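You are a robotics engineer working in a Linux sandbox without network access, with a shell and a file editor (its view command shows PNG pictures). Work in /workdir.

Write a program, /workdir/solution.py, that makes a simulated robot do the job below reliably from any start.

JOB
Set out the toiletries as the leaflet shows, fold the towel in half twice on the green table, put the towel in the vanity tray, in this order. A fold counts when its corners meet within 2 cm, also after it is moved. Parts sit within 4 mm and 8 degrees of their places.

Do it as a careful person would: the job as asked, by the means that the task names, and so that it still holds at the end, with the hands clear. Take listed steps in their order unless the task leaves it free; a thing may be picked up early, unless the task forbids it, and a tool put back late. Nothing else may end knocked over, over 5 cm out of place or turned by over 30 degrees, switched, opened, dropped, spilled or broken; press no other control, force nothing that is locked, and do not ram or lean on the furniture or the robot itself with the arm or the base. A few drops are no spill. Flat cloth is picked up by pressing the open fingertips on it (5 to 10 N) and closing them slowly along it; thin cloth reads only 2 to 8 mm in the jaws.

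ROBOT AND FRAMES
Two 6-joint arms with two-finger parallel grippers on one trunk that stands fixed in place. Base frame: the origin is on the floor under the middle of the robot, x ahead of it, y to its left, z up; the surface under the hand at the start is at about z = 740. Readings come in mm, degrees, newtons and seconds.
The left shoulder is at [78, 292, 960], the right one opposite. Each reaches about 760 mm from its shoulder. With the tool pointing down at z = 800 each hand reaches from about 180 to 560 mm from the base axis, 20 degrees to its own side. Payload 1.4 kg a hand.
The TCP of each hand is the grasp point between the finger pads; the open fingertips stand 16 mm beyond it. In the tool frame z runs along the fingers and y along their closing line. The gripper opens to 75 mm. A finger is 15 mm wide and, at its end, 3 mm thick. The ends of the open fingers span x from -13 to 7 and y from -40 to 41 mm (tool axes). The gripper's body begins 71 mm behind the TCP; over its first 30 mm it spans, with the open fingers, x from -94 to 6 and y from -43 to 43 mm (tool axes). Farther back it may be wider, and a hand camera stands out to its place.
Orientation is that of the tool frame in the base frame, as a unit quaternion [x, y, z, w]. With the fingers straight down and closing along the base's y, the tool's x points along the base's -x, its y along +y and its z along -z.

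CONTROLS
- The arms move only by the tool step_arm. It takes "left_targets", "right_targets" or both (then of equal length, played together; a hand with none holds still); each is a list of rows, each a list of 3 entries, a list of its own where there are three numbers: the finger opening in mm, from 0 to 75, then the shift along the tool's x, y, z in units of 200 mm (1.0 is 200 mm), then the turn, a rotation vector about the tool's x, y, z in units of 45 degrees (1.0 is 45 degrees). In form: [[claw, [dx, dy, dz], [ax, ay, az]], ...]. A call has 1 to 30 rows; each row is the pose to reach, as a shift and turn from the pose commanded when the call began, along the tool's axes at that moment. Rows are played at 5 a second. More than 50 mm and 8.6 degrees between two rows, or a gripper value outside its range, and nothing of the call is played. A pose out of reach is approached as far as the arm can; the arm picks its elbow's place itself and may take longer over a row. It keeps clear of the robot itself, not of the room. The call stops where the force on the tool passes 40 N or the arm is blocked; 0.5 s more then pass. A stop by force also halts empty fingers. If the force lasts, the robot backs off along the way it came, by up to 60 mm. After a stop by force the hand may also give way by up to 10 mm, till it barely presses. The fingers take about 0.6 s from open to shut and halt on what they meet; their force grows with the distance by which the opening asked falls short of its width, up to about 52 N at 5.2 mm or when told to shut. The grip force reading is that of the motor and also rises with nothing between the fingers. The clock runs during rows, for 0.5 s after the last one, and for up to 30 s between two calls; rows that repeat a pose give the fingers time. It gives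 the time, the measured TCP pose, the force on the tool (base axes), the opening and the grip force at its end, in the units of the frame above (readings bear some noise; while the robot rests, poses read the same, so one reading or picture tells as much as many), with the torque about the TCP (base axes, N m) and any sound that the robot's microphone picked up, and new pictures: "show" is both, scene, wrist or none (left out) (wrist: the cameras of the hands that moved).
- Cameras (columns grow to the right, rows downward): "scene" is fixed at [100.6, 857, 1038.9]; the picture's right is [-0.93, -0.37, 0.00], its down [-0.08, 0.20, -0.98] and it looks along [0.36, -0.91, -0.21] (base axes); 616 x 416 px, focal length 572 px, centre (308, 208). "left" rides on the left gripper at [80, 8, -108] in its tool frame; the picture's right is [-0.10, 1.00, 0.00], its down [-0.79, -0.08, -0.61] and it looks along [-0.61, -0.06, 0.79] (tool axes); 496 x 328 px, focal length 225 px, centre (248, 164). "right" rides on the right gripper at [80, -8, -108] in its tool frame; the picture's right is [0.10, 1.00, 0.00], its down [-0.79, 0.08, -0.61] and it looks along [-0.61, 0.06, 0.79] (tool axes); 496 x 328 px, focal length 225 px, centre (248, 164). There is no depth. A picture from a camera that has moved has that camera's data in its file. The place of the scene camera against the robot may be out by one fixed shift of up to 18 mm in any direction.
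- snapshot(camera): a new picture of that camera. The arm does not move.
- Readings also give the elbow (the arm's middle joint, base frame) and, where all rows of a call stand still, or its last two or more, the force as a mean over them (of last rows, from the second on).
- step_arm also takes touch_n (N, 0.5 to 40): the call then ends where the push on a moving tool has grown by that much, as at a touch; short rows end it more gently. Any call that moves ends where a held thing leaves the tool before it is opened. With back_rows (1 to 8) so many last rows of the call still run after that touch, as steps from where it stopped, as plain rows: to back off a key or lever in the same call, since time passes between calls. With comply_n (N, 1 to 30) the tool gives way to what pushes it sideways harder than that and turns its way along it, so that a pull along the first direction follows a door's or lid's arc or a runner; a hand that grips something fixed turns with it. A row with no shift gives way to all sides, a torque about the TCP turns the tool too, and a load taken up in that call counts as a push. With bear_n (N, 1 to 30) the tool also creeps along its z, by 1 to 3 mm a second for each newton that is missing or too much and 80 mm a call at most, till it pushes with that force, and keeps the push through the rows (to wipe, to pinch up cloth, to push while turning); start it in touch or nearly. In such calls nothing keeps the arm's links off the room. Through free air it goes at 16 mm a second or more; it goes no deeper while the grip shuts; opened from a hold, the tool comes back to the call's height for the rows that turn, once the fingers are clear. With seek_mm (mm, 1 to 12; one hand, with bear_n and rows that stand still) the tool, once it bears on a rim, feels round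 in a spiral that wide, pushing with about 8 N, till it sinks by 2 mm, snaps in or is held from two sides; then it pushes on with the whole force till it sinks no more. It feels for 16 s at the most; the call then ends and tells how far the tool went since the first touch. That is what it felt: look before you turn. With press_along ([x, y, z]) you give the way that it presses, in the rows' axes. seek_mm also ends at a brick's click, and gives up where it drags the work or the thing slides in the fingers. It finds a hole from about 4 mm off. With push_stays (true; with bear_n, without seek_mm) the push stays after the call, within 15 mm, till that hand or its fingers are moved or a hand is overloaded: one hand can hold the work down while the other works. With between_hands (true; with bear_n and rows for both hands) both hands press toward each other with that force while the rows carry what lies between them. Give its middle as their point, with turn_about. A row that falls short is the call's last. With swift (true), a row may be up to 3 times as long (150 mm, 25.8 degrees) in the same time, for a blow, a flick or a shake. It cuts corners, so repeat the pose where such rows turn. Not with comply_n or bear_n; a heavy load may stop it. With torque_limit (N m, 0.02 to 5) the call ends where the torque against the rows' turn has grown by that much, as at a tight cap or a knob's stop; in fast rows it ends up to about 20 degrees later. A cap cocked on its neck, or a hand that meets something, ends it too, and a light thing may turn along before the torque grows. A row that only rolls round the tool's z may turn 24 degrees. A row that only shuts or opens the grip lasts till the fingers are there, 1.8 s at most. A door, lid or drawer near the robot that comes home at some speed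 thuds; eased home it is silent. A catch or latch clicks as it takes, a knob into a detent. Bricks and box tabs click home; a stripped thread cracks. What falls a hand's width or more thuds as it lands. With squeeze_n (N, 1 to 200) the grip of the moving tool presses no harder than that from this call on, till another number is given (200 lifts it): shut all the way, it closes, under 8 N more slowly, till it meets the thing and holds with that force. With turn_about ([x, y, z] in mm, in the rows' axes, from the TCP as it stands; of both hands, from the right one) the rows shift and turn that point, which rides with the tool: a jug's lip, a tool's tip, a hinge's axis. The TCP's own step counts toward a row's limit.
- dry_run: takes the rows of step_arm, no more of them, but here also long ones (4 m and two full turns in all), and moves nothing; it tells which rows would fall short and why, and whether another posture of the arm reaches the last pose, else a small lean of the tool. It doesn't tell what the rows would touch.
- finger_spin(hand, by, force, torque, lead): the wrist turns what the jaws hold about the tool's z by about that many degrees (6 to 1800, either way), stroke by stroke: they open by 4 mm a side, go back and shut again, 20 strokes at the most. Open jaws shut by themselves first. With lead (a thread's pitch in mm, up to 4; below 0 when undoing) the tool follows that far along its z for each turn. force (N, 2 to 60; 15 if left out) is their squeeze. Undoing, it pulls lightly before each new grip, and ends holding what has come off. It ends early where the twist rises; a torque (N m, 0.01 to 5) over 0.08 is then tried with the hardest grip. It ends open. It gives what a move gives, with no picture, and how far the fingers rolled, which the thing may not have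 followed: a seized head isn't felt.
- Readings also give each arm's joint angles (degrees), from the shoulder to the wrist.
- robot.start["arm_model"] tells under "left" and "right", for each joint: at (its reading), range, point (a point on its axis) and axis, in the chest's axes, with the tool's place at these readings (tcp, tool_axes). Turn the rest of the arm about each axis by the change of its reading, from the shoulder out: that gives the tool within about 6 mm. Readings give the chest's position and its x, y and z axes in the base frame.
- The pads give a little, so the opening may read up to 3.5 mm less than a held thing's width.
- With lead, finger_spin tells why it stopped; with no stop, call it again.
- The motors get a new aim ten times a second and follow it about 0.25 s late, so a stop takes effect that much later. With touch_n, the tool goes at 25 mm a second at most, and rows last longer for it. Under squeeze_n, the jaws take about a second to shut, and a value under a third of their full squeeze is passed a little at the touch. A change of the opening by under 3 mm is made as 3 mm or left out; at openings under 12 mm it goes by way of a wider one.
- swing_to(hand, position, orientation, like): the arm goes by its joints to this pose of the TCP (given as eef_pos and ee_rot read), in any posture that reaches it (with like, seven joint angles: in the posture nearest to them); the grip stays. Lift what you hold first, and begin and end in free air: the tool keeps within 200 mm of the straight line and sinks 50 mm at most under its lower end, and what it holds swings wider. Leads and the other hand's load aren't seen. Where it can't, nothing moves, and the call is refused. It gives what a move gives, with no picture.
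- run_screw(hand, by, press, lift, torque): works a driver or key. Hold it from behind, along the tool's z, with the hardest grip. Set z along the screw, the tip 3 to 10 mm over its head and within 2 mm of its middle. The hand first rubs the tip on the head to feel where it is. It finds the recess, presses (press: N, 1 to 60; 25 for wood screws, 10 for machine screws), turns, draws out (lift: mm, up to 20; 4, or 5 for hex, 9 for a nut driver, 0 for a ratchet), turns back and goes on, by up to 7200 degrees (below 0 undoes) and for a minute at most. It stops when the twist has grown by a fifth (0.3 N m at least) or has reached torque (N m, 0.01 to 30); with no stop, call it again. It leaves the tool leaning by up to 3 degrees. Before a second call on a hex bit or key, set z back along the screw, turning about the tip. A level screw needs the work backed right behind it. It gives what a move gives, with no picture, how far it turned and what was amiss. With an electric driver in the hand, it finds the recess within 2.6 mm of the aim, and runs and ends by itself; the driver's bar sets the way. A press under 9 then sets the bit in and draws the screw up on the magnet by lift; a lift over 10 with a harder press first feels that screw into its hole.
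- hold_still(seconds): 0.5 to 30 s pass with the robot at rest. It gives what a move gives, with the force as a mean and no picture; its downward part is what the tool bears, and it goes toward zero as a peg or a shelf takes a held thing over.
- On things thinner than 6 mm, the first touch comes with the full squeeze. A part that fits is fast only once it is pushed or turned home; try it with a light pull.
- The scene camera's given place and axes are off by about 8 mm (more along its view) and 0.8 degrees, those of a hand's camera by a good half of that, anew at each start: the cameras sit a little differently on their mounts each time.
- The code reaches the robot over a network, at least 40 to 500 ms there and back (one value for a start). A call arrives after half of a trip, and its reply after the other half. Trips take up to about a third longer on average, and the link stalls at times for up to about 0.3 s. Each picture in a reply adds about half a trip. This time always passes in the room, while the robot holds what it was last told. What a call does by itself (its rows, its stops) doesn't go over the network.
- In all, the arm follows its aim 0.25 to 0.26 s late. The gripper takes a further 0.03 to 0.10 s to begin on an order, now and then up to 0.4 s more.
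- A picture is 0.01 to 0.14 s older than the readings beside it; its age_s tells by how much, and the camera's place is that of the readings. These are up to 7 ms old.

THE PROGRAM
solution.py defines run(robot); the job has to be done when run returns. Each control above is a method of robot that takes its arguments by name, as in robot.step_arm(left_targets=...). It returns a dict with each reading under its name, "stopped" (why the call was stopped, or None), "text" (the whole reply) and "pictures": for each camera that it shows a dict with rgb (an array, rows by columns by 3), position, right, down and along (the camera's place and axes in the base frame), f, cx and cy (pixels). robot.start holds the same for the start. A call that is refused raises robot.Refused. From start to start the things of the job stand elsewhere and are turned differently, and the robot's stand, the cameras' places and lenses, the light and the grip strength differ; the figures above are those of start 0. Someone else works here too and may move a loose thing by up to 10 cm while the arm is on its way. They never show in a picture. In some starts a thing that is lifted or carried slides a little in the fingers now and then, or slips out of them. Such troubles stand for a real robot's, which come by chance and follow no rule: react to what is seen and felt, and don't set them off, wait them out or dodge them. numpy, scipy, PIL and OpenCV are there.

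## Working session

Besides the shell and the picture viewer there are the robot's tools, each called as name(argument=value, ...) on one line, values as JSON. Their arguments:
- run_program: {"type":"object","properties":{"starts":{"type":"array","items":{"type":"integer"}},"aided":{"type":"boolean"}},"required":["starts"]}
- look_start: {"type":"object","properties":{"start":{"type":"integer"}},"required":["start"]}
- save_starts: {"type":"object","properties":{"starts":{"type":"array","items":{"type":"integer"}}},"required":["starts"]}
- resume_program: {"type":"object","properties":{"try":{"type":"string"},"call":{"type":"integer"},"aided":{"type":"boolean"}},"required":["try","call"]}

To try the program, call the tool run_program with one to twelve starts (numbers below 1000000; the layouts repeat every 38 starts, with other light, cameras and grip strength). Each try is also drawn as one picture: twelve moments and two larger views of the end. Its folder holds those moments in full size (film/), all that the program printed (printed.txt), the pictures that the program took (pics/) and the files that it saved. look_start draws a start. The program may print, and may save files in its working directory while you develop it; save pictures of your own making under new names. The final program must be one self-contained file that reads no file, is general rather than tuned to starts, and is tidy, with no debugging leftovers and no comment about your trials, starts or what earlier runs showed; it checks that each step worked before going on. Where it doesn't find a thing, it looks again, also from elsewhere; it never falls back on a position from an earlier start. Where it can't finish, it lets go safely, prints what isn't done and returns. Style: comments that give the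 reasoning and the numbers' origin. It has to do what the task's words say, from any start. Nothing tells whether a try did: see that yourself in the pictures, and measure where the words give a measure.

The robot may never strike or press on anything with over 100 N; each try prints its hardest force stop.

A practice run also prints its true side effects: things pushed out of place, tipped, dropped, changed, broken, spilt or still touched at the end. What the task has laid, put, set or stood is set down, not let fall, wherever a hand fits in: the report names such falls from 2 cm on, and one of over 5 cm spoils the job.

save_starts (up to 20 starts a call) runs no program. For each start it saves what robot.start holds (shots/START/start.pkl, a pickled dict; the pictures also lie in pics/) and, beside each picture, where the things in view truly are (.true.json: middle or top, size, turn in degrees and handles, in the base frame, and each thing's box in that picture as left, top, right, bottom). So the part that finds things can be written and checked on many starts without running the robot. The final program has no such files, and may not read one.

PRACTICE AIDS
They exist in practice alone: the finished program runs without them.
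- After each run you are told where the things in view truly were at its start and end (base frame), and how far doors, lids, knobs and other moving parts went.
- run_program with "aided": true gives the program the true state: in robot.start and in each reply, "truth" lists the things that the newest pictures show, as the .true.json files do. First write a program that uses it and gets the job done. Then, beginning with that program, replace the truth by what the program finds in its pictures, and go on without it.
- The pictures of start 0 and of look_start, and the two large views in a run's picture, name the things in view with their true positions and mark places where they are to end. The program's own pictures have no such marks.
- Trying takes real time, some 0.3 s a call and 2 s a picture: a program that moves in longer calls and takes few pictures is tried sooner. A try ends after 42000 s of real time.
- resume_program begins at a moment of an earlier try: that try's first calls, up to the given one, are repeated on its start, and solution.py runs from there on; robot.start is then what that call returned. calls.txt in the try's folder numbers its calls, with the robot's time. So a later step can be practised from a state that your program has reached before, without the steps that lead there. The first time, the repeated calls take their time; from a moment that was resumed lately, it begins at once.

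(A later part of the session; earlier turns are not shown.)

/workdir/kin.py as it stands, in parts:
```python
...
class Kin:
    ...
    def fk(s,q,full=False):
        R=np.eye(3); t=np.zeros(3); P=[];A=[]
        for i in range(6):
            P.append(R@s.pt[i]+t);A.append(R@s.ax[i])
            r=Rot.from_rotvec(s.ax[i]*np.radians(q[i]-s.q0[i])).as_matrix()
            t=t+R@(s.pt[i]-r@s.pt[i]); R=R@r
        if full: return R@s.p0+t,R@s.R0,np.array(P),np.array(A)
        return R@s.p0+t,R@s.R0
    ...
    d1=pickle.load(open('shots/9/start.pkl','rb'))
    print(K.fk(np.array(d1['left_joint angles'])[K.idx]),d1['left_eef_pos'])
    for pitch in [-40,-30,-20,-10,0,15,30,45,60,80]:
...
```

View /workdir/v/a.png

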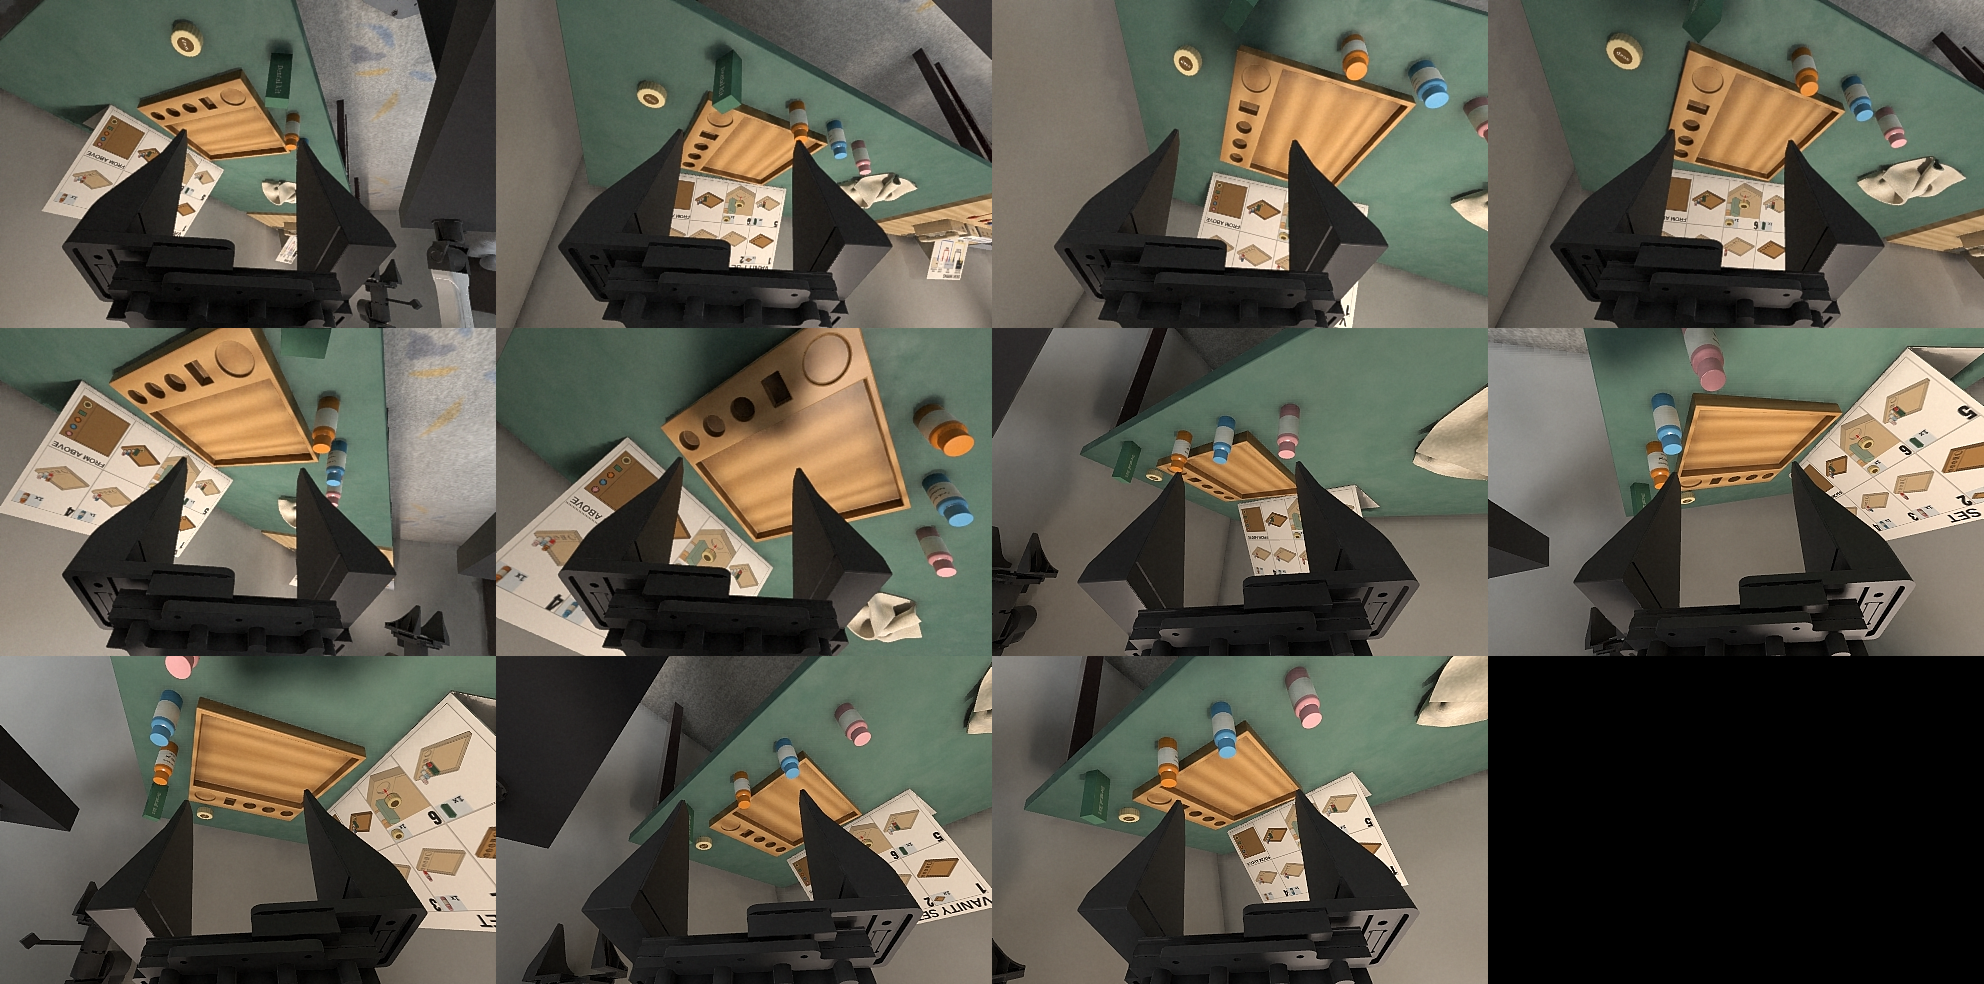

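```bash
cd /workdir; python3 - <<'E'
import pickle,numpy as np
from PIL import Image
L=pickle.load(open(f'runs/007_start6/log.pkl','rb'))
V=[l for l in L if l[0]=='view']
M=Image.new('RGB',(1800,800))
im=Image.fromarray(V[20][5]['pictures']['right']['rgb']).crop((0,100,225,300)).rotate(180).resize((900,800),Image.LANCZOS)
M.paste(im,(0,0))
im=Image.open('runs/006_start0/pics/013_right.png').rotate(180).crop((130,60,355,260)).resize((900,800),Image.LANCZOS)
M.paste(im,(900,0))
M.save('v/a.png')
E
```

```text
(no output)
```

View /workdir/v/a.png

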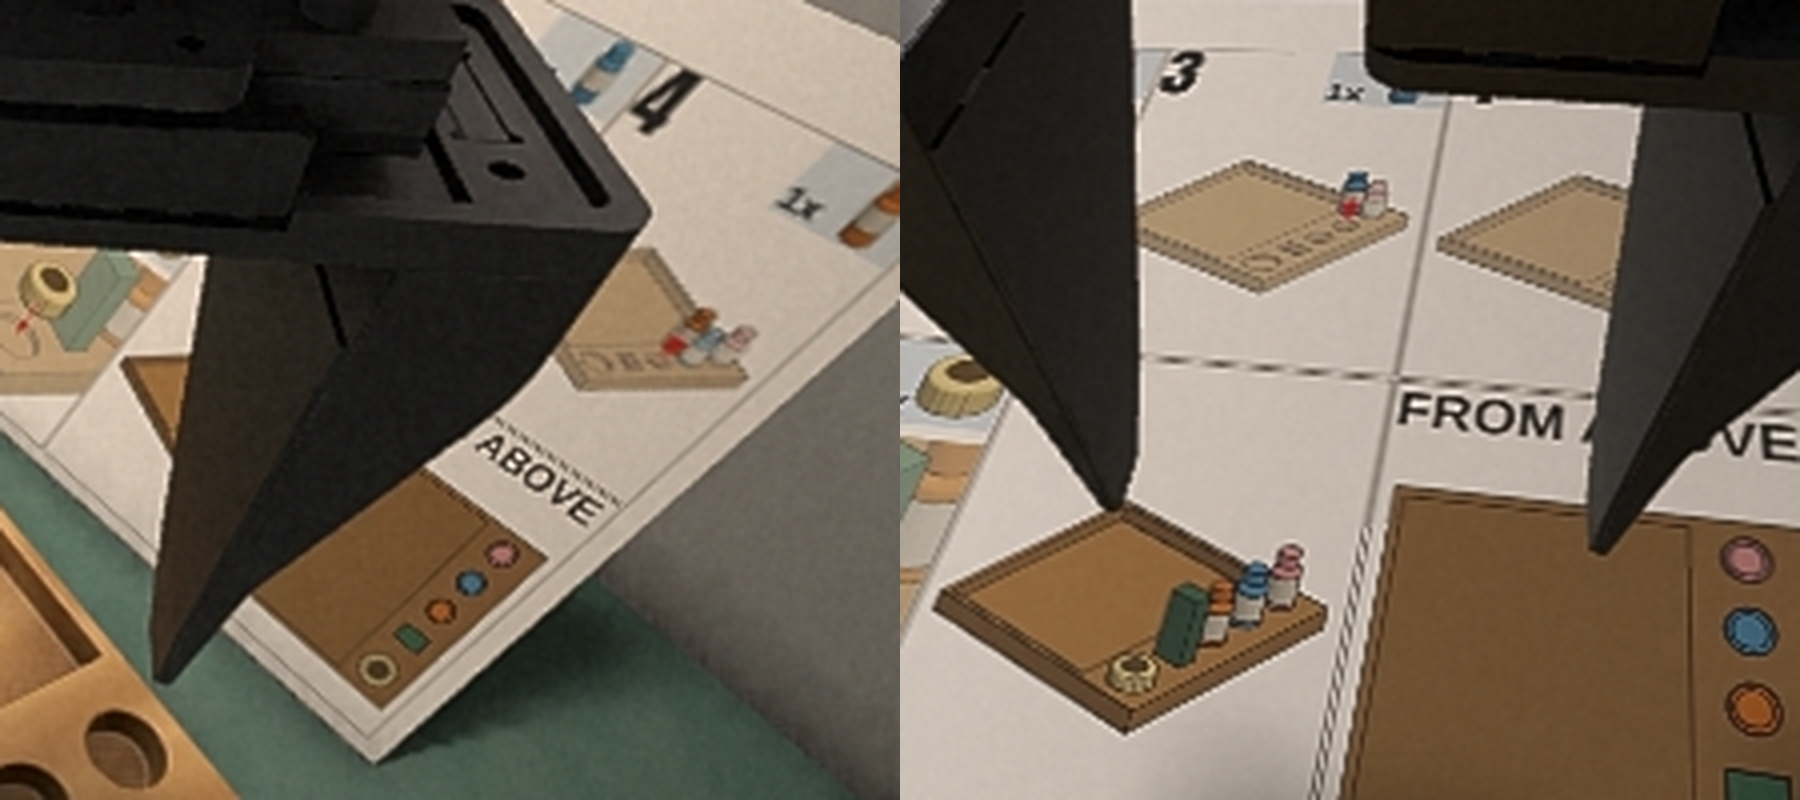

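```bash
cd /workdir; cat > tr0.py <<'E'
import pickle,numpy as np,cv2
from scipy.spatial.transform import Rotation as Rot
from scipy.optimize import least_squares
from scipy import ndimage as ndi
from PIL import Image
def cam(p):
    R=Rot.from_matrix(np.c_[p['right'],p['down'],p['along']]).as_matrix()
    return R,np.array(p['position'],float)
def proj(R,t,X,f=225.):
    d=(X-t)@R
    return d[...,:2]/np.maximum(d[...,2:],1)*f+[247.5,163.5]
def ortho(rgb,R,t,c,half,res,z):
    g=np.arange(-half,half,res)+res/2
    X=np.stack([c[0]-g[:,None]+0*g[None],c[1]-g[None]+0*g[:,None],np.full((len(g),len(g)),z)],-1)
    uv=proj(R,t,X).astype(np.float32)
    return cv2.remap(rgb,uv[...,0],uv[...,1],cv2.INTER_CUBIC)
if __name__=='__main__':
    M=Image.new('RGB',(1600,1200))
    for j,s in enumerate([0,8,6]):
        L=pickle.load(open(f'runs/007_start{s}/log.pkl','rb'))
        c=[t for t in L[0][1]['truth'] if t['name']=='vanity tray' and 'centre' in t][0]['centre']
        V=[l for l in L if l[0]=='view']
        d=[np.linalg.norm(v[5]['pictures'][v[1]]['position'][:2]-np.array(c[:2])) for v in V]
        idx=list(np.argsort(d[:22])[:2])+list(22+np.argsort(d[22:])[:2])
        for k,i in enumerate(idx):
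            p=V[i][5]['pictures'][V[i][1]]
            o=ortho(p['rgb'],*cam(p),c,200,1,764)
            cv2.rectangle(o,(58,62),(342,338),(255,0,0),1)
            cv2.putText(o,f'{s} {i}',(5,15),0,0.5,(255,255,0))
            M.paste(Image.fromarray(o),(k*400,j*400))
    M.save('v/a.png')
E
python3 tr0.py
```

```text
(no output)
```

View /workdir/v/a.png

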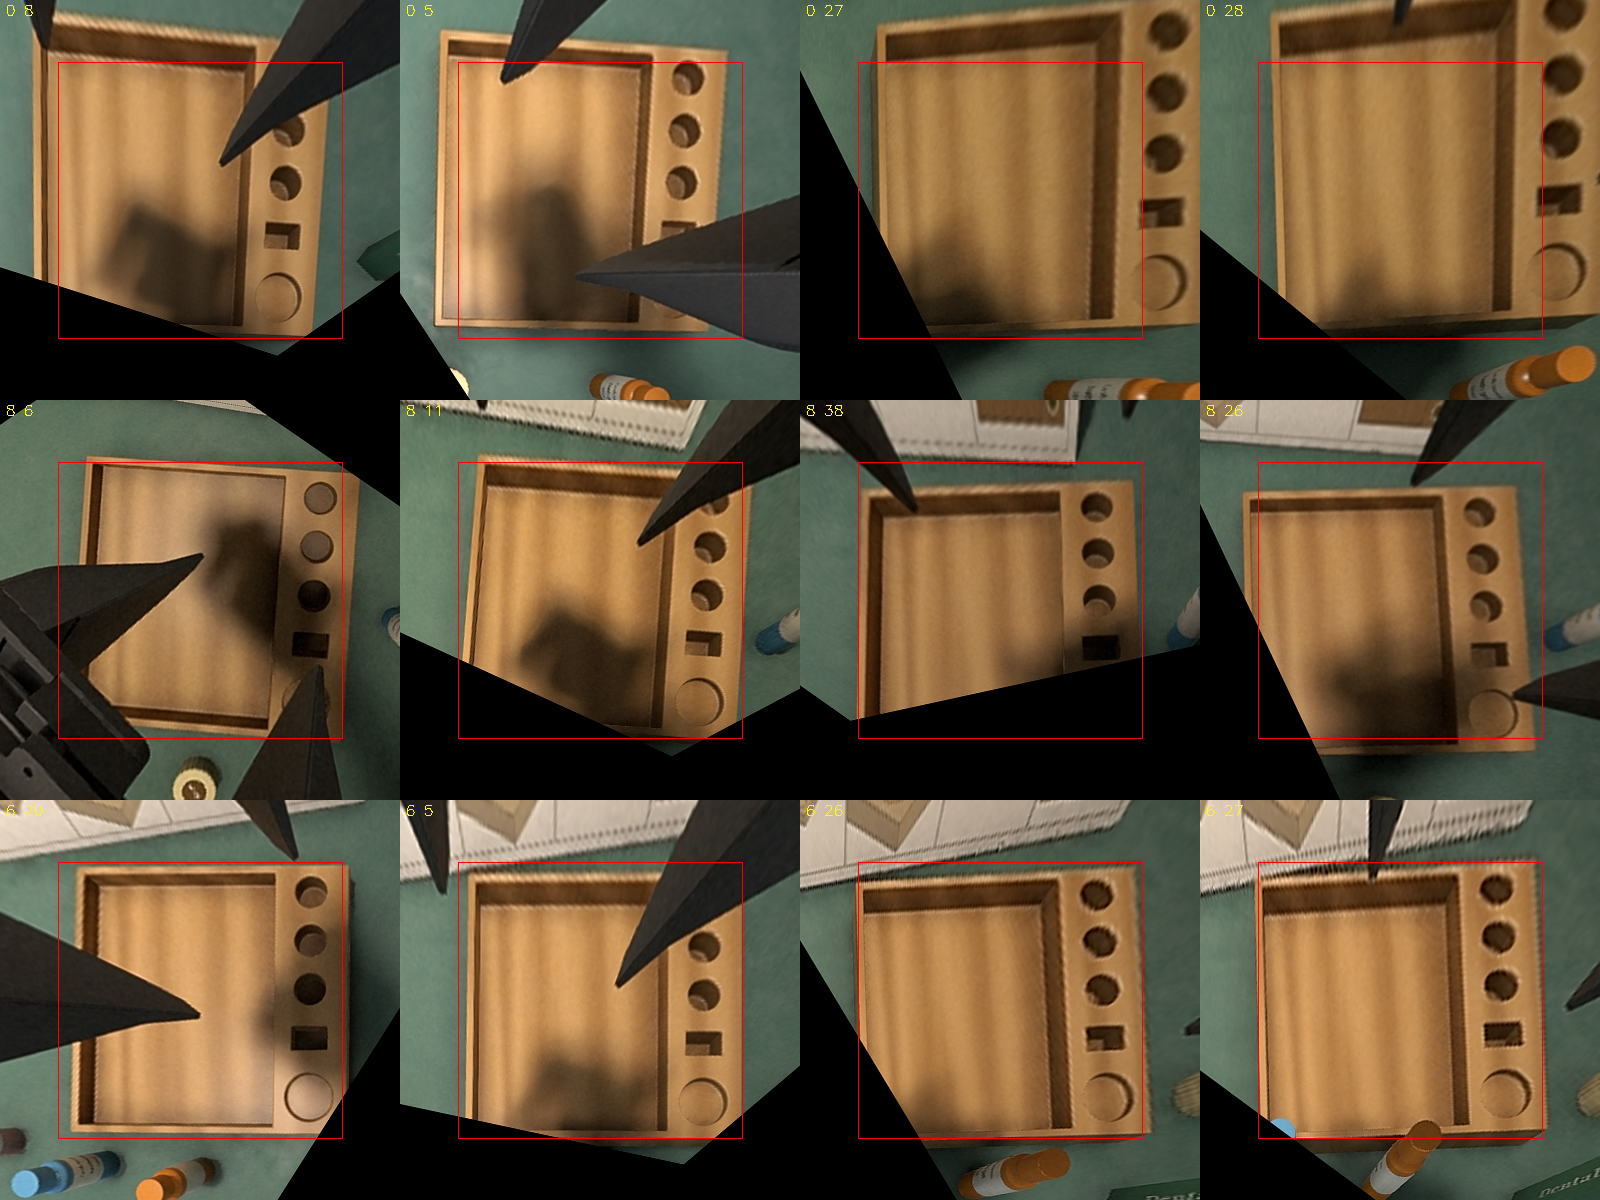

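```bash
cd /workdir; cat > tr1.py <<'E'
from tr0 import *
import sys
G0=dict(U=138,V=142,ui=130,v0=-66,v1=134,zf=746,hv=-104,u0=110,u1=60,u2=10,u3=-40,u4=-100,rb=16.5,rs=24.5,ka=12.5,kb=18.5)
def edges(G,eye):
    """points, tangents, direction toward the brighter/wood side, kind"""
    P=[];T=[];N=[];K=[];ok=[]
    def seg(a,b,n,inward,kind,vis):
        a=np.array(a,float);b=np.array(b,float)
        s=(np.arange(n)+1)/(n+1)
        p=a+s[:,None]*(b-a)
        P.append(p);T.append(np.tile((b-a)/np.linalg.norm(b-a),(n,1)));N.append(np.tile(inward,(n,1)));K.append(np.full(n,kind));ok.append(np.full(n,vis))
    U,V=G['U'],G['V']
    def rect(u0,u1,v0,v1):
        return [((u0,v0),(u0,v1),(-1,0,0)),((u1,v0),(u1,v1),(1,0,0)),((u0,v0),(u1,v0),(0,-1,0)),((u0,v1),(u1,v1),(0,1,0))]
    def slope(a,n): return (eye[:2]-a)@n[:2]/(eye[2]-764)
    for a,b,n in rect(-U,U,-V,V):
        n=np.array(n,float); s=slope(a,n)
        seg([*a,764],[*b,764],24,-n,0,s<-0.02)
        seg([*a,764],[*b,764],24,-n,1,s>0.3)
        seg([*a,740],[*b,740],24,-n,0,s>0.3)
    for a,b,n in rect(-G['ui'],G['ui'],G['v0'],G['v1']):
        n=np.array(n,float); s=slope(a,-n)
        seg([*a,764],[*b,764],20,n,1,s>0.3)
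        seg([*a,G['zf']],[*b,G['zf']],8,-n,1,s>0.3)
    for a,b,n in rect(G['u3']-G['ka'],G['u3']+G['ka'],G['hv']-G['kb'],G['hv']+G['kb']):
        n=np.array(n,float); s=slope(a,-n)
        seg([*a,764],[*b,764],4,n,1,s>0.25)
    for u,r in [('u0','rb'),('u1','rb'),('u2','rb'),('u4','rs')]:
        th=np.arange(20)*2*np.pi/20
        n=np.c_[np.cos(th),np.sin(th),0*th]
        p=[G[u],G['hv'],764]+G[r]*n
        s=((eye-p)*-n).sum(1)/(eye[2]-764)
        P.append(p);T.append(np.c_[-n[:,1],n[:,0],0*th]);N.append(n);K.append(np.full(20,1));ok.append((s>0.25)|(r=='rb'))
    return [np.concatenate(x) for x in (P,T,N,K,ok)]
def chans(rgb):
    f=rgb.astype(np.float32)
    return (f[...,0]-f[...,1]), f.mean(2)
def search(ch,R,t,E,rng):
    P,T,N,K,ok=E
    uv=proj(R,t,P); tt=proj(R,t,P+T)-uv; n=np.c_[-tt[:,1],tt[:,0]]; n/=np.linalg.norm(n,axis=1)[:,None]+1e-9
    n*=np.sign(((proj(R,t,P+N)-uv)*n).sum(1))[:,None]
    s=np.arange(-rng-3,rng+3.01,0.5)
    S=uv[:,None]+s[None,:,None]*n[:,None]
    a=ndi.map_coordinates(ch[0],[S[...,1],S[...,0]],order=1,mode='nearest'); b=ndi.map_coordinates(ch[1],[S[...,1],S[...,0]],order=1,mode='nearest')
    ga=ndi.gaussian_filter1d(a,1.5,axis=1,order=1); gb=ndi.gaussian_filter1d(b,1.5,axis=1,order=1)
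    w=a/(b+5)
    g=np.where((K==0)[:,None],ga*(np.roll(w,-5,1)>0.12)*(np.roll(w,5,1)<-0.08),gb*(np.roll(w,-4,1)>0.15)*(np.roll(w,4,1)>0.15))[:,5:-5]
    i=g[:,1:-1].argmax(1)+1; r=np.arange(len(g))
    g0,g1,g2=g[r,i-1],g[r,i],g[r,i+1]
    off=s[5:-5][i]+0.25*(g0-g2)/(g0-2*g1+g2-1e-9)
    good=ok&(g1>1.0)&(g1>=g0)&(g1>=g2)&(g0>0)&(g2>0)
    m=uv+off[:,None]*n
    good&=(m[:,0]>3)&(m[:,0]<492)&(m[:,1]>3)&(m[:,1]<324)
    return good,m,n
def woodscore(rgb,R,t,piv):
    f=cv2.GaussianBlur(rgb.astype(np.float32),(0,0),1)+3
    a=np.log(f[...,0]/f[...,1]); b=np.log(f[...,1]/f[...,2])
    S=((a>0.15)&(b>0.3)).astype(np.float32)-(a<-0.1)
    g=np.linspace(-190,190,20); X=np.stack(np.meshgrid(g,g),-1).reshape(-1,2); X=np.c_[X,np.full(len(X),755)]
    sg=np.where(np.abs(X[:,:2]).max(1)<140,1,-1)
    best=[]
    for rx in np.arange(-8,9,2):
        for ry in np.arange(-8,9,2):
            for rz in np.arange(-8,9,2):
                r=Rot.from_rotvec(np.radians([rx,ry,rz])).as_matrix()
                uv=proj(r@R,piv+r@(t-piv),X)
                best.append(((ndi.map_coordinates(S,[uv[:,1],uv[:,0]],order=0)*sg).sum()-0.05*(rx*rx+ry*ry+rz*rz),rx,ry,rz))
    r=Rot.from_rotvec(np.radians(max(best)[1:])).as_matrix()
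    return r@R,piv+r@(t-piv)
def track(rgb,R,t,G,rngs=(14,10,7,5,3,2,2)):
    ch=chans(rgb)
    for rg in rngs:
        E=edges(G,t); good,m,n=search(ch,R,t,E,rg)
        def res(x): return np.r_[((proj(Rot.from_rotvec(x[:3]/300).as_matrix()@R,t+x[3:],E[0][good])-m[good])*n[good]).sum(1),x*0.03]
        o=least_squares(res,np.zeros(6),loss='cauchy',f_scale=rg/6)
        R=Rot.from_rotvec(o.x[:3]/300).as_matrix()@R; t=t+o.x[3:]
    return R,t,good,m,n,o
if __name__=='__main__':
    OUT={}
    for s in [0,8,6]:
        L=pickle.load(open(f'runs/007_start{s}/log.pkl','rb'))
        c=np.array([t for t in L[0][1]['truth'] if t['name']=='vanity tray' and 'centre' in t][0]['centre']); c[2]=0
        V=[l for l in L if l[0]=='view']
        OUT[s]=[]
        for i,v in enumerate(V):
            h=v[1]; p=v[5]['pictures'][h]; R0,t0=cam(p); tcp=np.array(v[4][h+'_eef_pos'])
            R,t=woodscore(p['rgb'],R0,t0-c,tcp-c)
            R,t,good,m,n,o=track(p['rgb'],R,t,G0)
            Rt=Rot.from_quat(v[4][h+'_ee_rot']).as_matrix()
            dR=R@R0.T
            if i%3==0: print(s,i,h,good.sum(),np.median(np.abs(o.fun[:-6])).round(2),'rot(tool)',np.degrees(Rt.T@Rot.from_matrix(dR).as_rotvec()).round(1),'tcp err(tool)',(Rt.T@(t+c+dR@(tcp-t0)-tcp)).round(1),'base',(t+c+dR@(tcp-t0)-tcp).round(1))
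            OUT[s].append(dict(h=h,R0=R0,t0=t0,R=R,t=t,c=c,good=good,m=m,n=n,r=v[4],res=o.fun[:-6],cmd=(v[2],v[3])))
    pickle.dump(OUT,open('tr1.pkl','wb'))
E
time python3 tr1.py
```

```text
0 0 right 190 0.14 rot(tool) [ 4.5  0.9 -1.7] tcp err(tool) [ -9.6 -13.    3.3] base [  4.5 -15.5  -3.2]
0 3 right 117 0.1 rot(tool) [ 4.   1.7 -2.1] tcp err(tool) [ -8.8 -16.9   2.1] base [  7.6 -17.6   0.7]
0 6 right 218 0.17 rot(tool) [ 3.1  2.7 -3. ] tcp err(tool) [ -1.4 -12.5   5.3] base [  2.9 -13.1  -2.6]
0 9 right 186 0.11 rot(tool) [-3.5  1.6 -0.4] tcp err(tool) [ 1.2 -2.3 -0.4] base [ 2.1 -1.6 -0. ]
0 12 right 191 0.13 rot(tool) [ 3.   2.7 -3. ] tcp err(tool) [ -2.7 -16.7   4.6] base [  6.9 -16.1  -0.1]
0 15 right 136 0.13 rot(tool) [ 4.5  1.6 -1.3] tcp err(tool) [ -7.3 -12.5   1.8] base [  4.1 -13.8  -2.4]
0 18 right 142 0.08 rot(tool) [-2.9  3.   0.2] tcp err(tool) [ 4.8 -0.9  4.3] base [ 0.7 -2.6 -5.9]
0 21 right 159 0.17 rot(tool) [ 4.4 -0.3 -2.3] tcp err(tool) [-9.7 -8.4  4.9] base [  3.  -13.   -2.9]
0 24 left 206 0.3 rot(tool) [ 2.2  1.3 -0.1] tcp err(tool) [11.6 -3.8 -3.7] base [-7.1  9.9 -4. ]
0 27 left 180 0.25 rot(tool) [1.8 3.  1.6] tcp err(tool) [12.7 12.5  7.6] base [  7.3  13.7 -11.6]
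0 30 left 196 0.14 rot(tool) [-0.7  3.4  1.6] tcp err(tool) [ 4.7 15.6  8.3] base [  3.1  14.1 -11.1]
0 33 left 251 0.19 rot(tool) [3.2 0.3 0.6] tcp err(tool) [8.7 3.8 6. ] base [ 3.1  7.7 -7.6]
0 36 left 177 0.16 rot(tool) [-2.9  2.2  2.2] tcp err(tool) [-1.7 16.2 12.6] base [  3.1  14.4 -14.4]
0 39 left 216 0.29 rot(tool) [2.7 1.5 0.5] tcp err(tool) [6.1 3.6 2.7] base [ 0.1  5.5 -5.2]
0 42 left 165 0.22 rot(tool) [0.5 3.4 1.9] tcp err(tool) [ 9.4 12.8  6. ] base [ 3.  14.8 -7.6]
8 0 right 89 0.08 rot(tool) [-0.6 -2.3 -4.9] tcp err(tool) [ 4.9 -3.8 -8.6] base [-2.7 -7.5  7.1]
8 3 right 166 0.11 rot(tool) [ 2.6 -2.  -6. ] tcp err(tool) [ -1.8  -6.5 -13. ] base [ 3.5 -6.8 12.5]
8 6 right 167 0.15 rot(tool) [ 2.5 -0.6 -3.5] tcp err(tool) [-0.5 -7.4 -8.4] base [3.2 8.1 7.1]
8 9 right 144 0.09 rot(tool) [-0.5 -2.2 -4.9] tcp err(tool) [  3.   -1.5 -11.2] base [-5.1 -5.3  9.1]
8 12 right 134 0.19 rot(tool) [-2.  -0.4 -4.1] tcp err(tool) [ 9.9 -1.  -7.2] base [-10.    0.6   7.1]
8 15 right 148 0.1 rot(tool) [-0.4 -2.1 -4.5] tcp err(tool) [  0.2  -0.4 -13. ] base [-5.9 -2.5 11.3]
8 18 right 141 0.1 rot(tool) [-1.7 -0.8 -4.1] tcp err(tool) [ 9.4  2.3 -9. ] base [-11.2   0.5   7.1]
8 21 right 126 0.11 rot(tool) [-1.6  0.3 -4.1] tcp err(tool) [13.1 -0.3 -8.1] base [-14.    3.2   5.7]
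8 24 left 166 0.17 rot(tool) [ 1.2 -2.3  1.4] tcp err(tool) [-2.1 -4.3  4.4] base [ 3.3 -3.8 -4.2]
8 27 left 191 0.16 rot(tool) [-0.4 -2.6  0.8] tcp err(tool) [-7.6 -5.7  0.7] base [ 4.  -8.4  2. ]
8 30 left 173 0.26 rot(tool) [-2.3 -1.5  2.8] tcp err(tool) [-8.9  1.9  2.4] base [ 8.3 -3.9  2. ]
8 33 left 180 0.23 rot(tool) [-2.4 -1.5  1.9] tcp err(tool) [-13.9   0.9   2.7] base [  7.1 -10.8   5.7]
8 36 left 191 0.2 rot(tool) [ 0.5 -2.4  1. ] tcp err(tool) [-3.1 -5.8  0.8] base [ 3.8 -5.2  1.2]
8 39 left 206 0.22 rot(tool) [-0.7 -2.8  1.8] tcp err(tool) [-6.2 -5.9  3.6] base [ 4.6 -8.  -0.7]
8 42 left 243 0.19 rot(tool) [-2.8 -0.2  2. ] tcp err(tool) [-11.2   2.7   2.7] base [  5.2 -10.6   1.1]
6 0 right 204 0.16 rot(tool) [ 1.3 -1.4 -0.9] tcp err(tool) [-1.1  3.4 -8.6] base [-4.9 -0.4  7.9]
6 3 right 224 0.23 rot(tool) [-0.7 -0.3  0. ] tcp err(tool) [ 3.   4.2 -7.9] base [-6.4  5.1  4.6]
6 6 right 190 0.1 rot(tool) [ 1.1 -1.2 -0.5] tcp err(tool) [ 1.6  3.6 -6.9] base [-4.  -2.3  6.5]
6 9 right 146 0.18 rot(tool) [ 0.3 -1.4 -0.7] tcp err(tool) [  0.6   2.3 -10.2] base [-6.6  0.6  8.1]
6 12 right 162 0.14 rot(tool) [-0.3 -1.  -0.6] tcp err(tool) [  1.7   4.9 -10.3] base [-5.8  3.3  9.4]
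6 15 right 176 0.14 rot(tool) [ 0.6 -1.2 -0.7] tcp err(tool) [ 0.5  4.8 -9.6] base [-7.1 -0.2  8.1]
6 18 right 188 0.17 rot(tool) [-0.6 -1.  -0.3] tcp err(tool) [ 2.1  3.6 -8.6] base [-5.8  2.6  7.1]
6 21 right 159 0.16 rot(tool) [-0.1  0.5  0.2] tcp err(tool) [ 3.4  6.5 -8. ] base [0.8 7.4 7.9]
6 24 left 189 0.19 rot(tool) [-0.7 -0.5  2.3] tcp err(tool) [  3.5  -0.8 -12.8] base [-7.6  5.9  9.2]
6 27 left 212 0.16 rot(tool) [-0.4 -0.4  2.1] tcp err(tool) [ 3.1 -1.2 -3.4] base [-4.5  0.9  1.2]
6 30 left 155 0.21 rot(tool) [-1.   0.1  2.3] tcp err(tool) [ 0.1 -2.6 -6.2] base [-2.7  1.9  5.8]
6 33 left 194 0.14 rot(tool) [-0.2 -0.6  2.1] tcp err(tool) [ 7.1 -1.  -1.7] base [-6.8  1.7 -2.2]
6 36 left 174 0.16 rot(tool) [-0.1 -0.4  2.4] tcp err(tool) [ 5.6 -1.6 -7. ] base [-7.   2.9  5.1]
6 39 left 166 0.16 rot(tool) [ 0.1 -0.3  2.6] tcp err(tool) [ 5.7  2.  -8.1] base [-6.8  5.   5.6]
6 42 left 223 0.17 rot(tool) [-0.4 -0.5  2.1] tcp err(tool) [ 2.2 -1.3 -7. ] base [-4.7  1.7  5.5]
real	0m9.294s
user	0m9.219s
sys	0m0.223s
```

```bash
cd /workdir; cat > tr2.py <<'E'
from tr1 import *
from kin import Kin
np.set_printoptions(linewidth=200,suppress=True)
OUT=pickle.load(open('tr1.pkl','rb'))
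# geometry by Schur
keys=[k for k in G0 if k not in('U','V')]
G=dict(G0)
H=np.zeros((len(keys)+2,)*2);b=np.zeros(len(keys)+2)
for s in OUT:
  for v in OUT[s]:
    g=v['good'];
    def res(x):
        GG=dict(G); 
        for k,d in zip(keys,x[8:]): GG[k]+=d
        E=edges(GG,v['t'])
        return ((proj(Rot.from_rotvec(x[:3]/300).as_matrix()@v['R'],v['t']+x[3:6],E[0][g])-v['m'][g])*v['n'][g]).sum(1)+x[6:8][E[3][g]]
    x=np.zeros(8+len(keys)); r=res(x); J=np.array([(res(x+0.01*e)-r)/0.01 for e in np.eye(len(x))]).T
    w=1/(1+(r/0.5)**2); A=J.T@(J*w[:,None]); a=J.T@(w*r)
    Ai=np.linalg.inv(A[:6,:6]); H+=A[6:,6:]-A[6:,:6]@Ai@A[:6,6:]; b+=a[6:]-A[6:,:6]@Ai@a[:6]
    v['A']=A;v['a']=a
d=-np.linalg.solve(H,b)
print('bias',d[:2],{k:round(G[k]+x,2) for k,x in zip(keys,d[2:])})
for s in OUT:
  for v in OUT[s]:
    x=-np.linalg.solve(v['A'][:6,:6],v['a'][:6]+v['A'][:6,6:]@d)
    v['R']=Rot.from_rotvec(x[:3]/300).as_matrix()@v['R']; v['t']=v['t']+x[3:]
    v['L']=np.linalg.cholesky(v['A'][:6,:6]).T
pickle.dump(OUT,open('tr2.pkl','wb'))
E
python3 tr2.py
cat > tr3.py <<'E'
from tr1 import *
from kin import Kin
np.set_printoptions(linewidth=200,suppress=True,precision=2)
OUT=pickle.load(open('tr2.pkl','rb'))
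for s in OUT:
  S=pickle.load(open(f'shots/{s}/start.pkl','rb'))
  for h in ['right','left']:
    K=Kin(S['arm_model'][h],np.array(S['chest position']))
    V=[v for v in OUT[s] if v['h']==h and v['good'].sum()>100]
    rows=[];rhs=[];N=len(V);Q=[];TQ=[]
    for i,v in enumerate(V):
        q=np.array(v['r'][h+'_joint angles'])[K.idx];Q.append(q)
        p,R,P,A=K.fk(q,True)
        com=p+R@[-44,0,-100]
        tq=(np.cross(com-P,[0,0,-1.])*A).sum(1); TQ.append(tq)
        J=np.r_[300*A.T,np.cross(A,v['t0']-P).T]*np.pi/180
        e=np.r_[300*Rot.from_matrix(v['R']@v['R0'].T).as_rotvec(),v['t']+v['c']-v['t0']]
        M=np.zeros((6,6));M[:3,:3]=R*300*np.pi/180;M[3:,3:]=R
        B=np.zeros((6,12+6*N));B[:,:6]=J;B[:,6:12]=M;B[:,12+6*i:18+6*i]=J
        rows.append(v['L']@B);rhs.append(v['L']@e)
    pri=np.r_[[3]*6,[0.4]*3,[3]*3,np.tile([0.3,0.3,0.3,1,3,1],N)]
    x=np.linalg.lstsq(np.r_[np.concatenate(rows),np.diag(1/pri)],np.r_[np.concatenate(rhs),0*pri],rcond=None)[0]
    D=x[12:].reshape(N,6)
    print(s,h,'off',x[:6],'mount',x[6:12],'std',D.std(0))
    if s==0 or (s==8 and h=='left'):
      for i in range(N): print('   ',D[i],Q[i].round(),TQ[i].round(),np.linalg.norm(rows[i]@x-rhs[i]).round(1))
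E
python3 tr3.py
```

```text
bias [-0.11619081 -0.31089636] {'ui': np.float64(130.71), 'v0': np.float64(-66.76), 'v1': np.float64(134.64), 'zf': np.float64(745.54), 'hv': np.float64(-103.51), 'u0': np.float64(109.87), 'u1': np.float64(59.71), 'u2': np.float64(9.53), 'u3': np.float64(-40.49), 'u4': np.float64(-100.64), 'rb': np.float64(17.04), 'rs': np.float64(25.36), 'ka': np.float64(12.94), 'kb': np.float64(18.96)}
0 right off [-0.11  1.78 -1.06  3.18  0.85 -1.52] mount [-0.25  0.11  0.2  -6.98 -5.53 -0.92] std [0.48 0.42 0.3  0.25 0.47 0.85]
    [-0.32  0.42  0.02 -0.19 -0.02 -0.32] [ 48. -15. 123.  59.  99.  70.] [  0. 216. 284.  32. -10.   0.] 2.1
    [ 0.15  0.01  0.01 -0.24 -0.23 -0.04] [-29. -11. 110.  82.  63. -92.] [  0. 199. 250.  -1.  30.   0.] 0.9
    [ 0.37 -0.06 -0.05  0.15 -0.46  0.15] [-32.  -7. 110.  75.  63. -94.] [  0. 225. 257.   5.  30.   0.] 1.4
    [-0.43  0.03 -0.17  0.34  0.2  -0.45] [ 55.   8. 102.  64. 103.  59.] [  0. 301. 263.  13. -15.   0.] 1.6
    [-0.06 -0.26 -0.26  0.03 -0.39  0.08] [ -7.  26.  78.  70.  76. -76.] [  0. 382. 265.  13.  16.   0.] 1.1
    [-0.13 -0.25 -0.22 -0.19  0.21 -0.83] [33. 31. 70. 66. 89. 95.] [  0. 421. 284.  32.   1.  -0.] 2.5
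    [-0.43  0.54 -0.3  -0.26 -0.31 -0.36] [ 41.   5. 120.  34. 116.  39.] [  0. 304. 283.  48. -27.   0.] 1.9
    [ 1.9  -1.51  1.18  0.47  1.97  3.6 ] [ 33.  24.  93.  40. 101.  52.] [  0. 408. 299.  54. -11.   0.] 12.2
    [-0.51 -0.28 -0.29 -0.01 -0.16 -0.49] [  4.  24.  83.  73.  76. -77.] [  0. 358. 253.   1.  16.   0.] 1.2
    [-0.01  0.   -0.04 -0.06 -0.18  0.16] [ 23.   9.  87.  76. 106.  12.] [  0. 310. 270.  20. -18.   0.] 0.5
    [ 0.03  0.04  0.19  0.2  -0.04 -0.13] [  3. -40. 124.  68.  84. -34.] [  0. 135. 304.  67.   6.   0.] 1.6
    [-0.37  0.21  0.09 -0.    0.1  -0.23] [ 53.  -0. 103.  63. 115.  39.] [  0. 285. 285.  33. -28.   0.] 1.0
    [ 0.16 -0.06 -0.01  0.15 -0.12 -0.03] [ 14.  -2. 104.  61.  87.  -6.] [  0. 283. 291.  39.   3.   0.] 1.1
    [-0.03  0.08 -0.03  0.06  0.07  0.  ] [ 32.  -9. 115.  64.  94.  26.] [  0. 236. 276.  24.  -5.   0.] 0.5
    [-0.07 -0.04 -0.32  0.47  0.25 -0.21] [ 42.   3. 105.  59.  94.  57.] [  0. 297. 283.  31.  -4.   0.] 2.3
    [-0.04  0.37 -0.05  0.02 -0.09 -0.3 ] [ 33. -12. 132.  33.  89.  30.] [  0. 251. 303.  62.   1.   0.] 1.0
    [-0.16 -0.09  0.01  0.22 -0.04 -0.21] [  6.  -6. 111.  56.  75. -51.] [  0. 272. 298.  45.  16.   0.] 0.6
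    [-0.08  0.2   0.2  -0.08 -0.06 -0.17] [  3. -11. 126.  38.  69. -54.] [  0. 258. 308.  61.  21.   0.] 1.1
    [ 0.03 -0.01  0.01  0.08 -0.14  0.06] [ 16.  -9. 110.  60.  92.  -4.] [  0. 258. 299.  47.  -2.   0.] 0.3
    [ 0.16  0.67  0.09 -0.55  0.    0.18] [ 20. -16. 134.  33.  90.  20.] [  0. 240. 312.  68.  -0.   0.] 1.5
    [-0.17  0.03 -0.08 -0.25  0.3  -0.63] [ 44.  27.  64.  79. 107.  84.] [  0. 389. 270.  23. -19.   0.] 2.1
0 left off [-1.39  0.61  0.96  1.31 -1.65 -2.4 ] mount [ 0.18  0.04 -0.07 -3.6   2.65 -1.29] std [0.16 0.27 0.12 0.41 0.21 0.23]
    [0.06 0.3  0.25 0.02 0.21 0.07] [ 70.  27.  68.  73. 120.  43.] [  0. 398. 278.  29. -32.  -0.] 1.3
    [ 0.07  0.01 -0.16 -0.41 -0.07  0.49] [ 19.  37.  67.  65.  59. -49.] [  0. 436. 277.  25.  34.  -0.] 1.6
    [-0.4  -0.56  0.1   0.43 -0.13 -0.06] [ 26.  -0. 126.  23.  74. -42.] [  0. 305. 306.  72.  16.  -0.] 2.3
    [-0.04  0.02  0.04 -0.21 -0.3  -0.18] [ 26. -24. 137.  37.  75.  -2.] [  0. 210. 316.  68.  15.  -0.] 0.8
    [-0.12  0.21 -0.03 -0.25 -0.33 -0.33] [45. 22. 89. 43. 97. 25.] [  0. 411. 313.  63.  -7.  -0.] 0.7
    [-0.04  0.29 -0.02 -0.21  0.26 -0.04] [46. 24. 93. 27. 94. -9.] [  0. 434. 327.  81.  -3.  -0.] 1.2
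    [-0.26  0.28  0.05 -0.25 -0.34 -0.49] [ 53.  29.  87.  35. 105.  18.] [  0. 442. 316.  68. -15.  -0.] 0.6
    [ 0.01  0.04 -0.01 -0.18 -0.09  0.04] [ 26.  -0. 121.  27.  75. -40.] [  0. 314. 315.  74.  15.  -0.] 0.4
    [ 0.09  0.31  0.09 -0.26 -0.01 -0.06] [54. 26. 83. 50. 97. 36.] [  0. 419. 302.  51.  -8.  -0.] 0.6
    [ 0.19 -0.83 -0.22  1.39  0.38 -0.07] [ 30.   9. 105.  48.  65. -30.] [  0. 331. 289.  41.  27.  -0.] 3.3
    [ 0.08 -0.05 -0.1  -0.32 -0.37  0.23] [ 16.  37.  50.  77.  68. -69.] [  0. 437. 278.  36.  24.  -0.] 1.1
    [-0.21 -0.08 -0.08 -0.24 -0.36 -0.05] [ 24.  43.  47.  72.  83. -50.] [  0. 469. 287.  42.   8.  -0.] 1.1
    [-0.13 -0.06 -0.02 -0.08 -0.2  -0.03] [ 38.  -8. 118.  41. 104.   4.] [  0. 282. 318.  67. -14.  -0.] 0.8
    [ 0.2  -0.04 -0.15 -0.34 -0.17  0.38] [ 17.  33.  67.  71.  63. -49.] [  0. 417. 273.  22.  30.  -0.] 1.2
    [ 0.18  0.33  0.13 -0.26 -0.07 -0.03] [ 61.  42.  57.  63. 108.  74.] [  0. 470. 295.  44. -19.  -0.] 1.0
    [-0.05  0.16  0.18  0.3  -0.18 -0.3 ] [ 68.   8. 106.  35. 106.  41.] [  0. 357. 319.  71. -16.  -0.] 1.2
    [-0.16 -0.08 -0.1  -0.22 -0.    0.18] [ 24.  34.  64.  75.  70. -38.] [  0. 414. 268.  17.  23.  -0.] 0.8
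    [ 0.2  -0.08 -0.12 -0.04 -0.2   0.1 ] [ 23.  20.  84.  57.  74. -29.] [  0. 388. 297.  45.  17.  -0.] 0.8
    [ 0.01  0.09  0.13  0.48 -0.06 -0.22] [ 64.   6. 100.  47.  94.  29.] [  0. 343. 318.  66.  -4.  -0.] 0.7
    [0.08 0.03 0.11 0.33 0.16 0.12] [ 65.  18.  83.  72. 104.  55.] [  0. 350. 269.  17. -16.  -0.] 1.0
    [ 0.16 -0.14  0.07  0.52  0.2  -0.21] [60.  5. 91. 69. 98. 18.] [  0. 309. 285.  35.  -9.  -0.] 1.4
    [ 0.08 -0.12 -0.13 -0.05  0.02  0.19] [ 23.  16.  91.  59.  65. -44.] [  0. 356. 285.  33.  27.  -0.] 0.7
8 right off [ 0.35 -1.36  1.67 -2.18 -1.22 -3.86] mount [ 0.32 -0.22 -0.06  7.93 -0.7  -8.85] std [0.17 0.2  0.2  0.22 0.3  0.29]
8 left off [ 1.31 -0.84  0.5  -1.86  1.87 -0.51] mount [-0.38 -0.01  0.05 -2.77 -1.35  4.58] std [0.16 0.2  0.16 0.26 0.26 0.16]
    [-0.28 -0.3  -0.06  0.16  0.26 -0.05] [ 30.   9. 105.  49.  79.  -7.] [  0. 331. 288.  40.  12.   0.] 0.6
    [ 0.37 -0.12 -0.09 -0.22  0.01  0.23] [ 26.  12.  84.  63.  74. -56.] [  0. 353. 298.  47.  18.   0.] 1.3
    [-0.05  0.31  0.25 -0.05 -0.02  0.24] [ 64.  40.  58.  82. 102.  69.] [  0. 421. 253.   2. -13.   0.] 1.2
    [ 0.09  0.08 -0.   -0.11  0.02 -0.23] [46. 20. 76. 67. 97. -2.] [  0. 381. 291.  41.  -8.   0.] 0.8
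    [-0.07  0.15  0.05 -0.24  0.15  0.03] [ 47.  34.  62.  70.  95. -12.] [  0. 431. 284.  34.  -6.   0.] 0.5
    [0.04 0.13 0.02 0.27 0.11 0.02] [ 69.  15.  85.  65. 119.  39.] [  0. 354. 285.  33. -31.   0.] 1.0
    [ 0.02 -0.08  0.01 -0.39 -0.18  0.03] [ 14.  28.  82.  66.  58. -59.] [  0. 384. 262.  11.  35.   0.] 0.9
    [ 0.06 -0.3  -0.27  0.01 -0.04  0.09] [ 17.  -8. 132.  29.  67. -55.] [  0. 262. 299.  62.  23.   0.] 1.9
    [-0.21 -0.27 -0.   -0.38 -0.36 -0.27] [ 11. -27. 138.  45.  67. -20.] [  0. 185. 304.  54.  24.   0.] 1.8
    [-0.26  0.11  0.15 -0.48 -0.25 -0.05] [ 15.  43.  52.  83.  63. -67.] [  0. 434. 253.   3.  30.   0.] 1.7
    [-0.03 -0.04 -0.04  0.18  0.48 -0.04] [ 41.  12. 102.  39.  93.  17.] [  0. 366. 312.  63.  -3.   0.] 0.5
    [ 0.05 -0.08 -0.21  0.19  0.63 -0.09] [ 42.  12. 109.  23.  88. -17.] [  0. 378. 322.  82.   1.   0.] 1.1
    [-0.07  0.22  0.15 -0.4   0.16 -0.2 ] [36. 44. 53. 82. 80.  3.] [  0. 437. 252.   2.  12.  -0.] 1.2
    [-0.03  0.13 -0.08  0.18  0.44 -0.26] [ 51.  18. 102.  30. 102.  12.] [  0. 394. 310.  69. -12.   0.] 0.8
    [-0.03  0.12  0.11  0.46  0.29  0.13] [ 57.  28.  66.  69. 109.  63.] [  0. 412. 287.  39. -21.   0.] 0.2
    [ 0.23 -0.26 -0.29  0.1  -0.02  0.02] [ 17.  -8. 127.  33.  68. -52.] [  0. 271. 308.  64.  22.   0.] 1.9
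    [-0.18  0.35  0.32  0.34  0.34 -0.03] [ 53.  53.  43.  68. 113.  67.] [  0. 498. 286.  36. -25.   0.] 2.1
    [ 0.16  0.11  0.11 -0.02  0.41 -0.1 ] [51. 18. 96. 46. 96. 31.] [  0. 376. 296.  48.  -7.   0.] 0.3
    [ 0.22 -0.33 -0.28 -0.02  0.01  0.32] [ 23.   4. 111.  53.  62. -43.] [  0. 293. 277.  29.  30.   0.] 1.7
    [ 0.07 -0.15 -0.03 -0.08 -0.3   0.  ] [ 11.  23.  72.  72.  66. -76.] [  0. 382. 278.  29.  26.   0.] 1.0
    [-0.13 -0.04  0.01 -0.07 -0.27 -0.06] [ 21.  26.  74.  62.  81. -56.] [  0. 410. 293.  41.  10.   0.] 0.3
    [0.04 0.23 0.19 0.36 0.   0.18] [ 64.  44.  57.  73. 120.  56.] [  0. 447. 265.  14. -32.   0.] 0.4
6 right off [-0.29 -0.69  0.53 -0.54 -1.06 -0.41] mount [ 0.38 -0.36 -0.19  4.36  4.54 -6.67] std [0.17 0.13 0.09 0.15 0.18 0.17]
6 left off [ 0.42 -0.71  0.56 -0.33  0.65 -1.63] mount [-0.14 -0.1   0.11  3.01 -1.93 -3.25] std [0.17 0.21 0.1  0.28 0.23 0.16]
```

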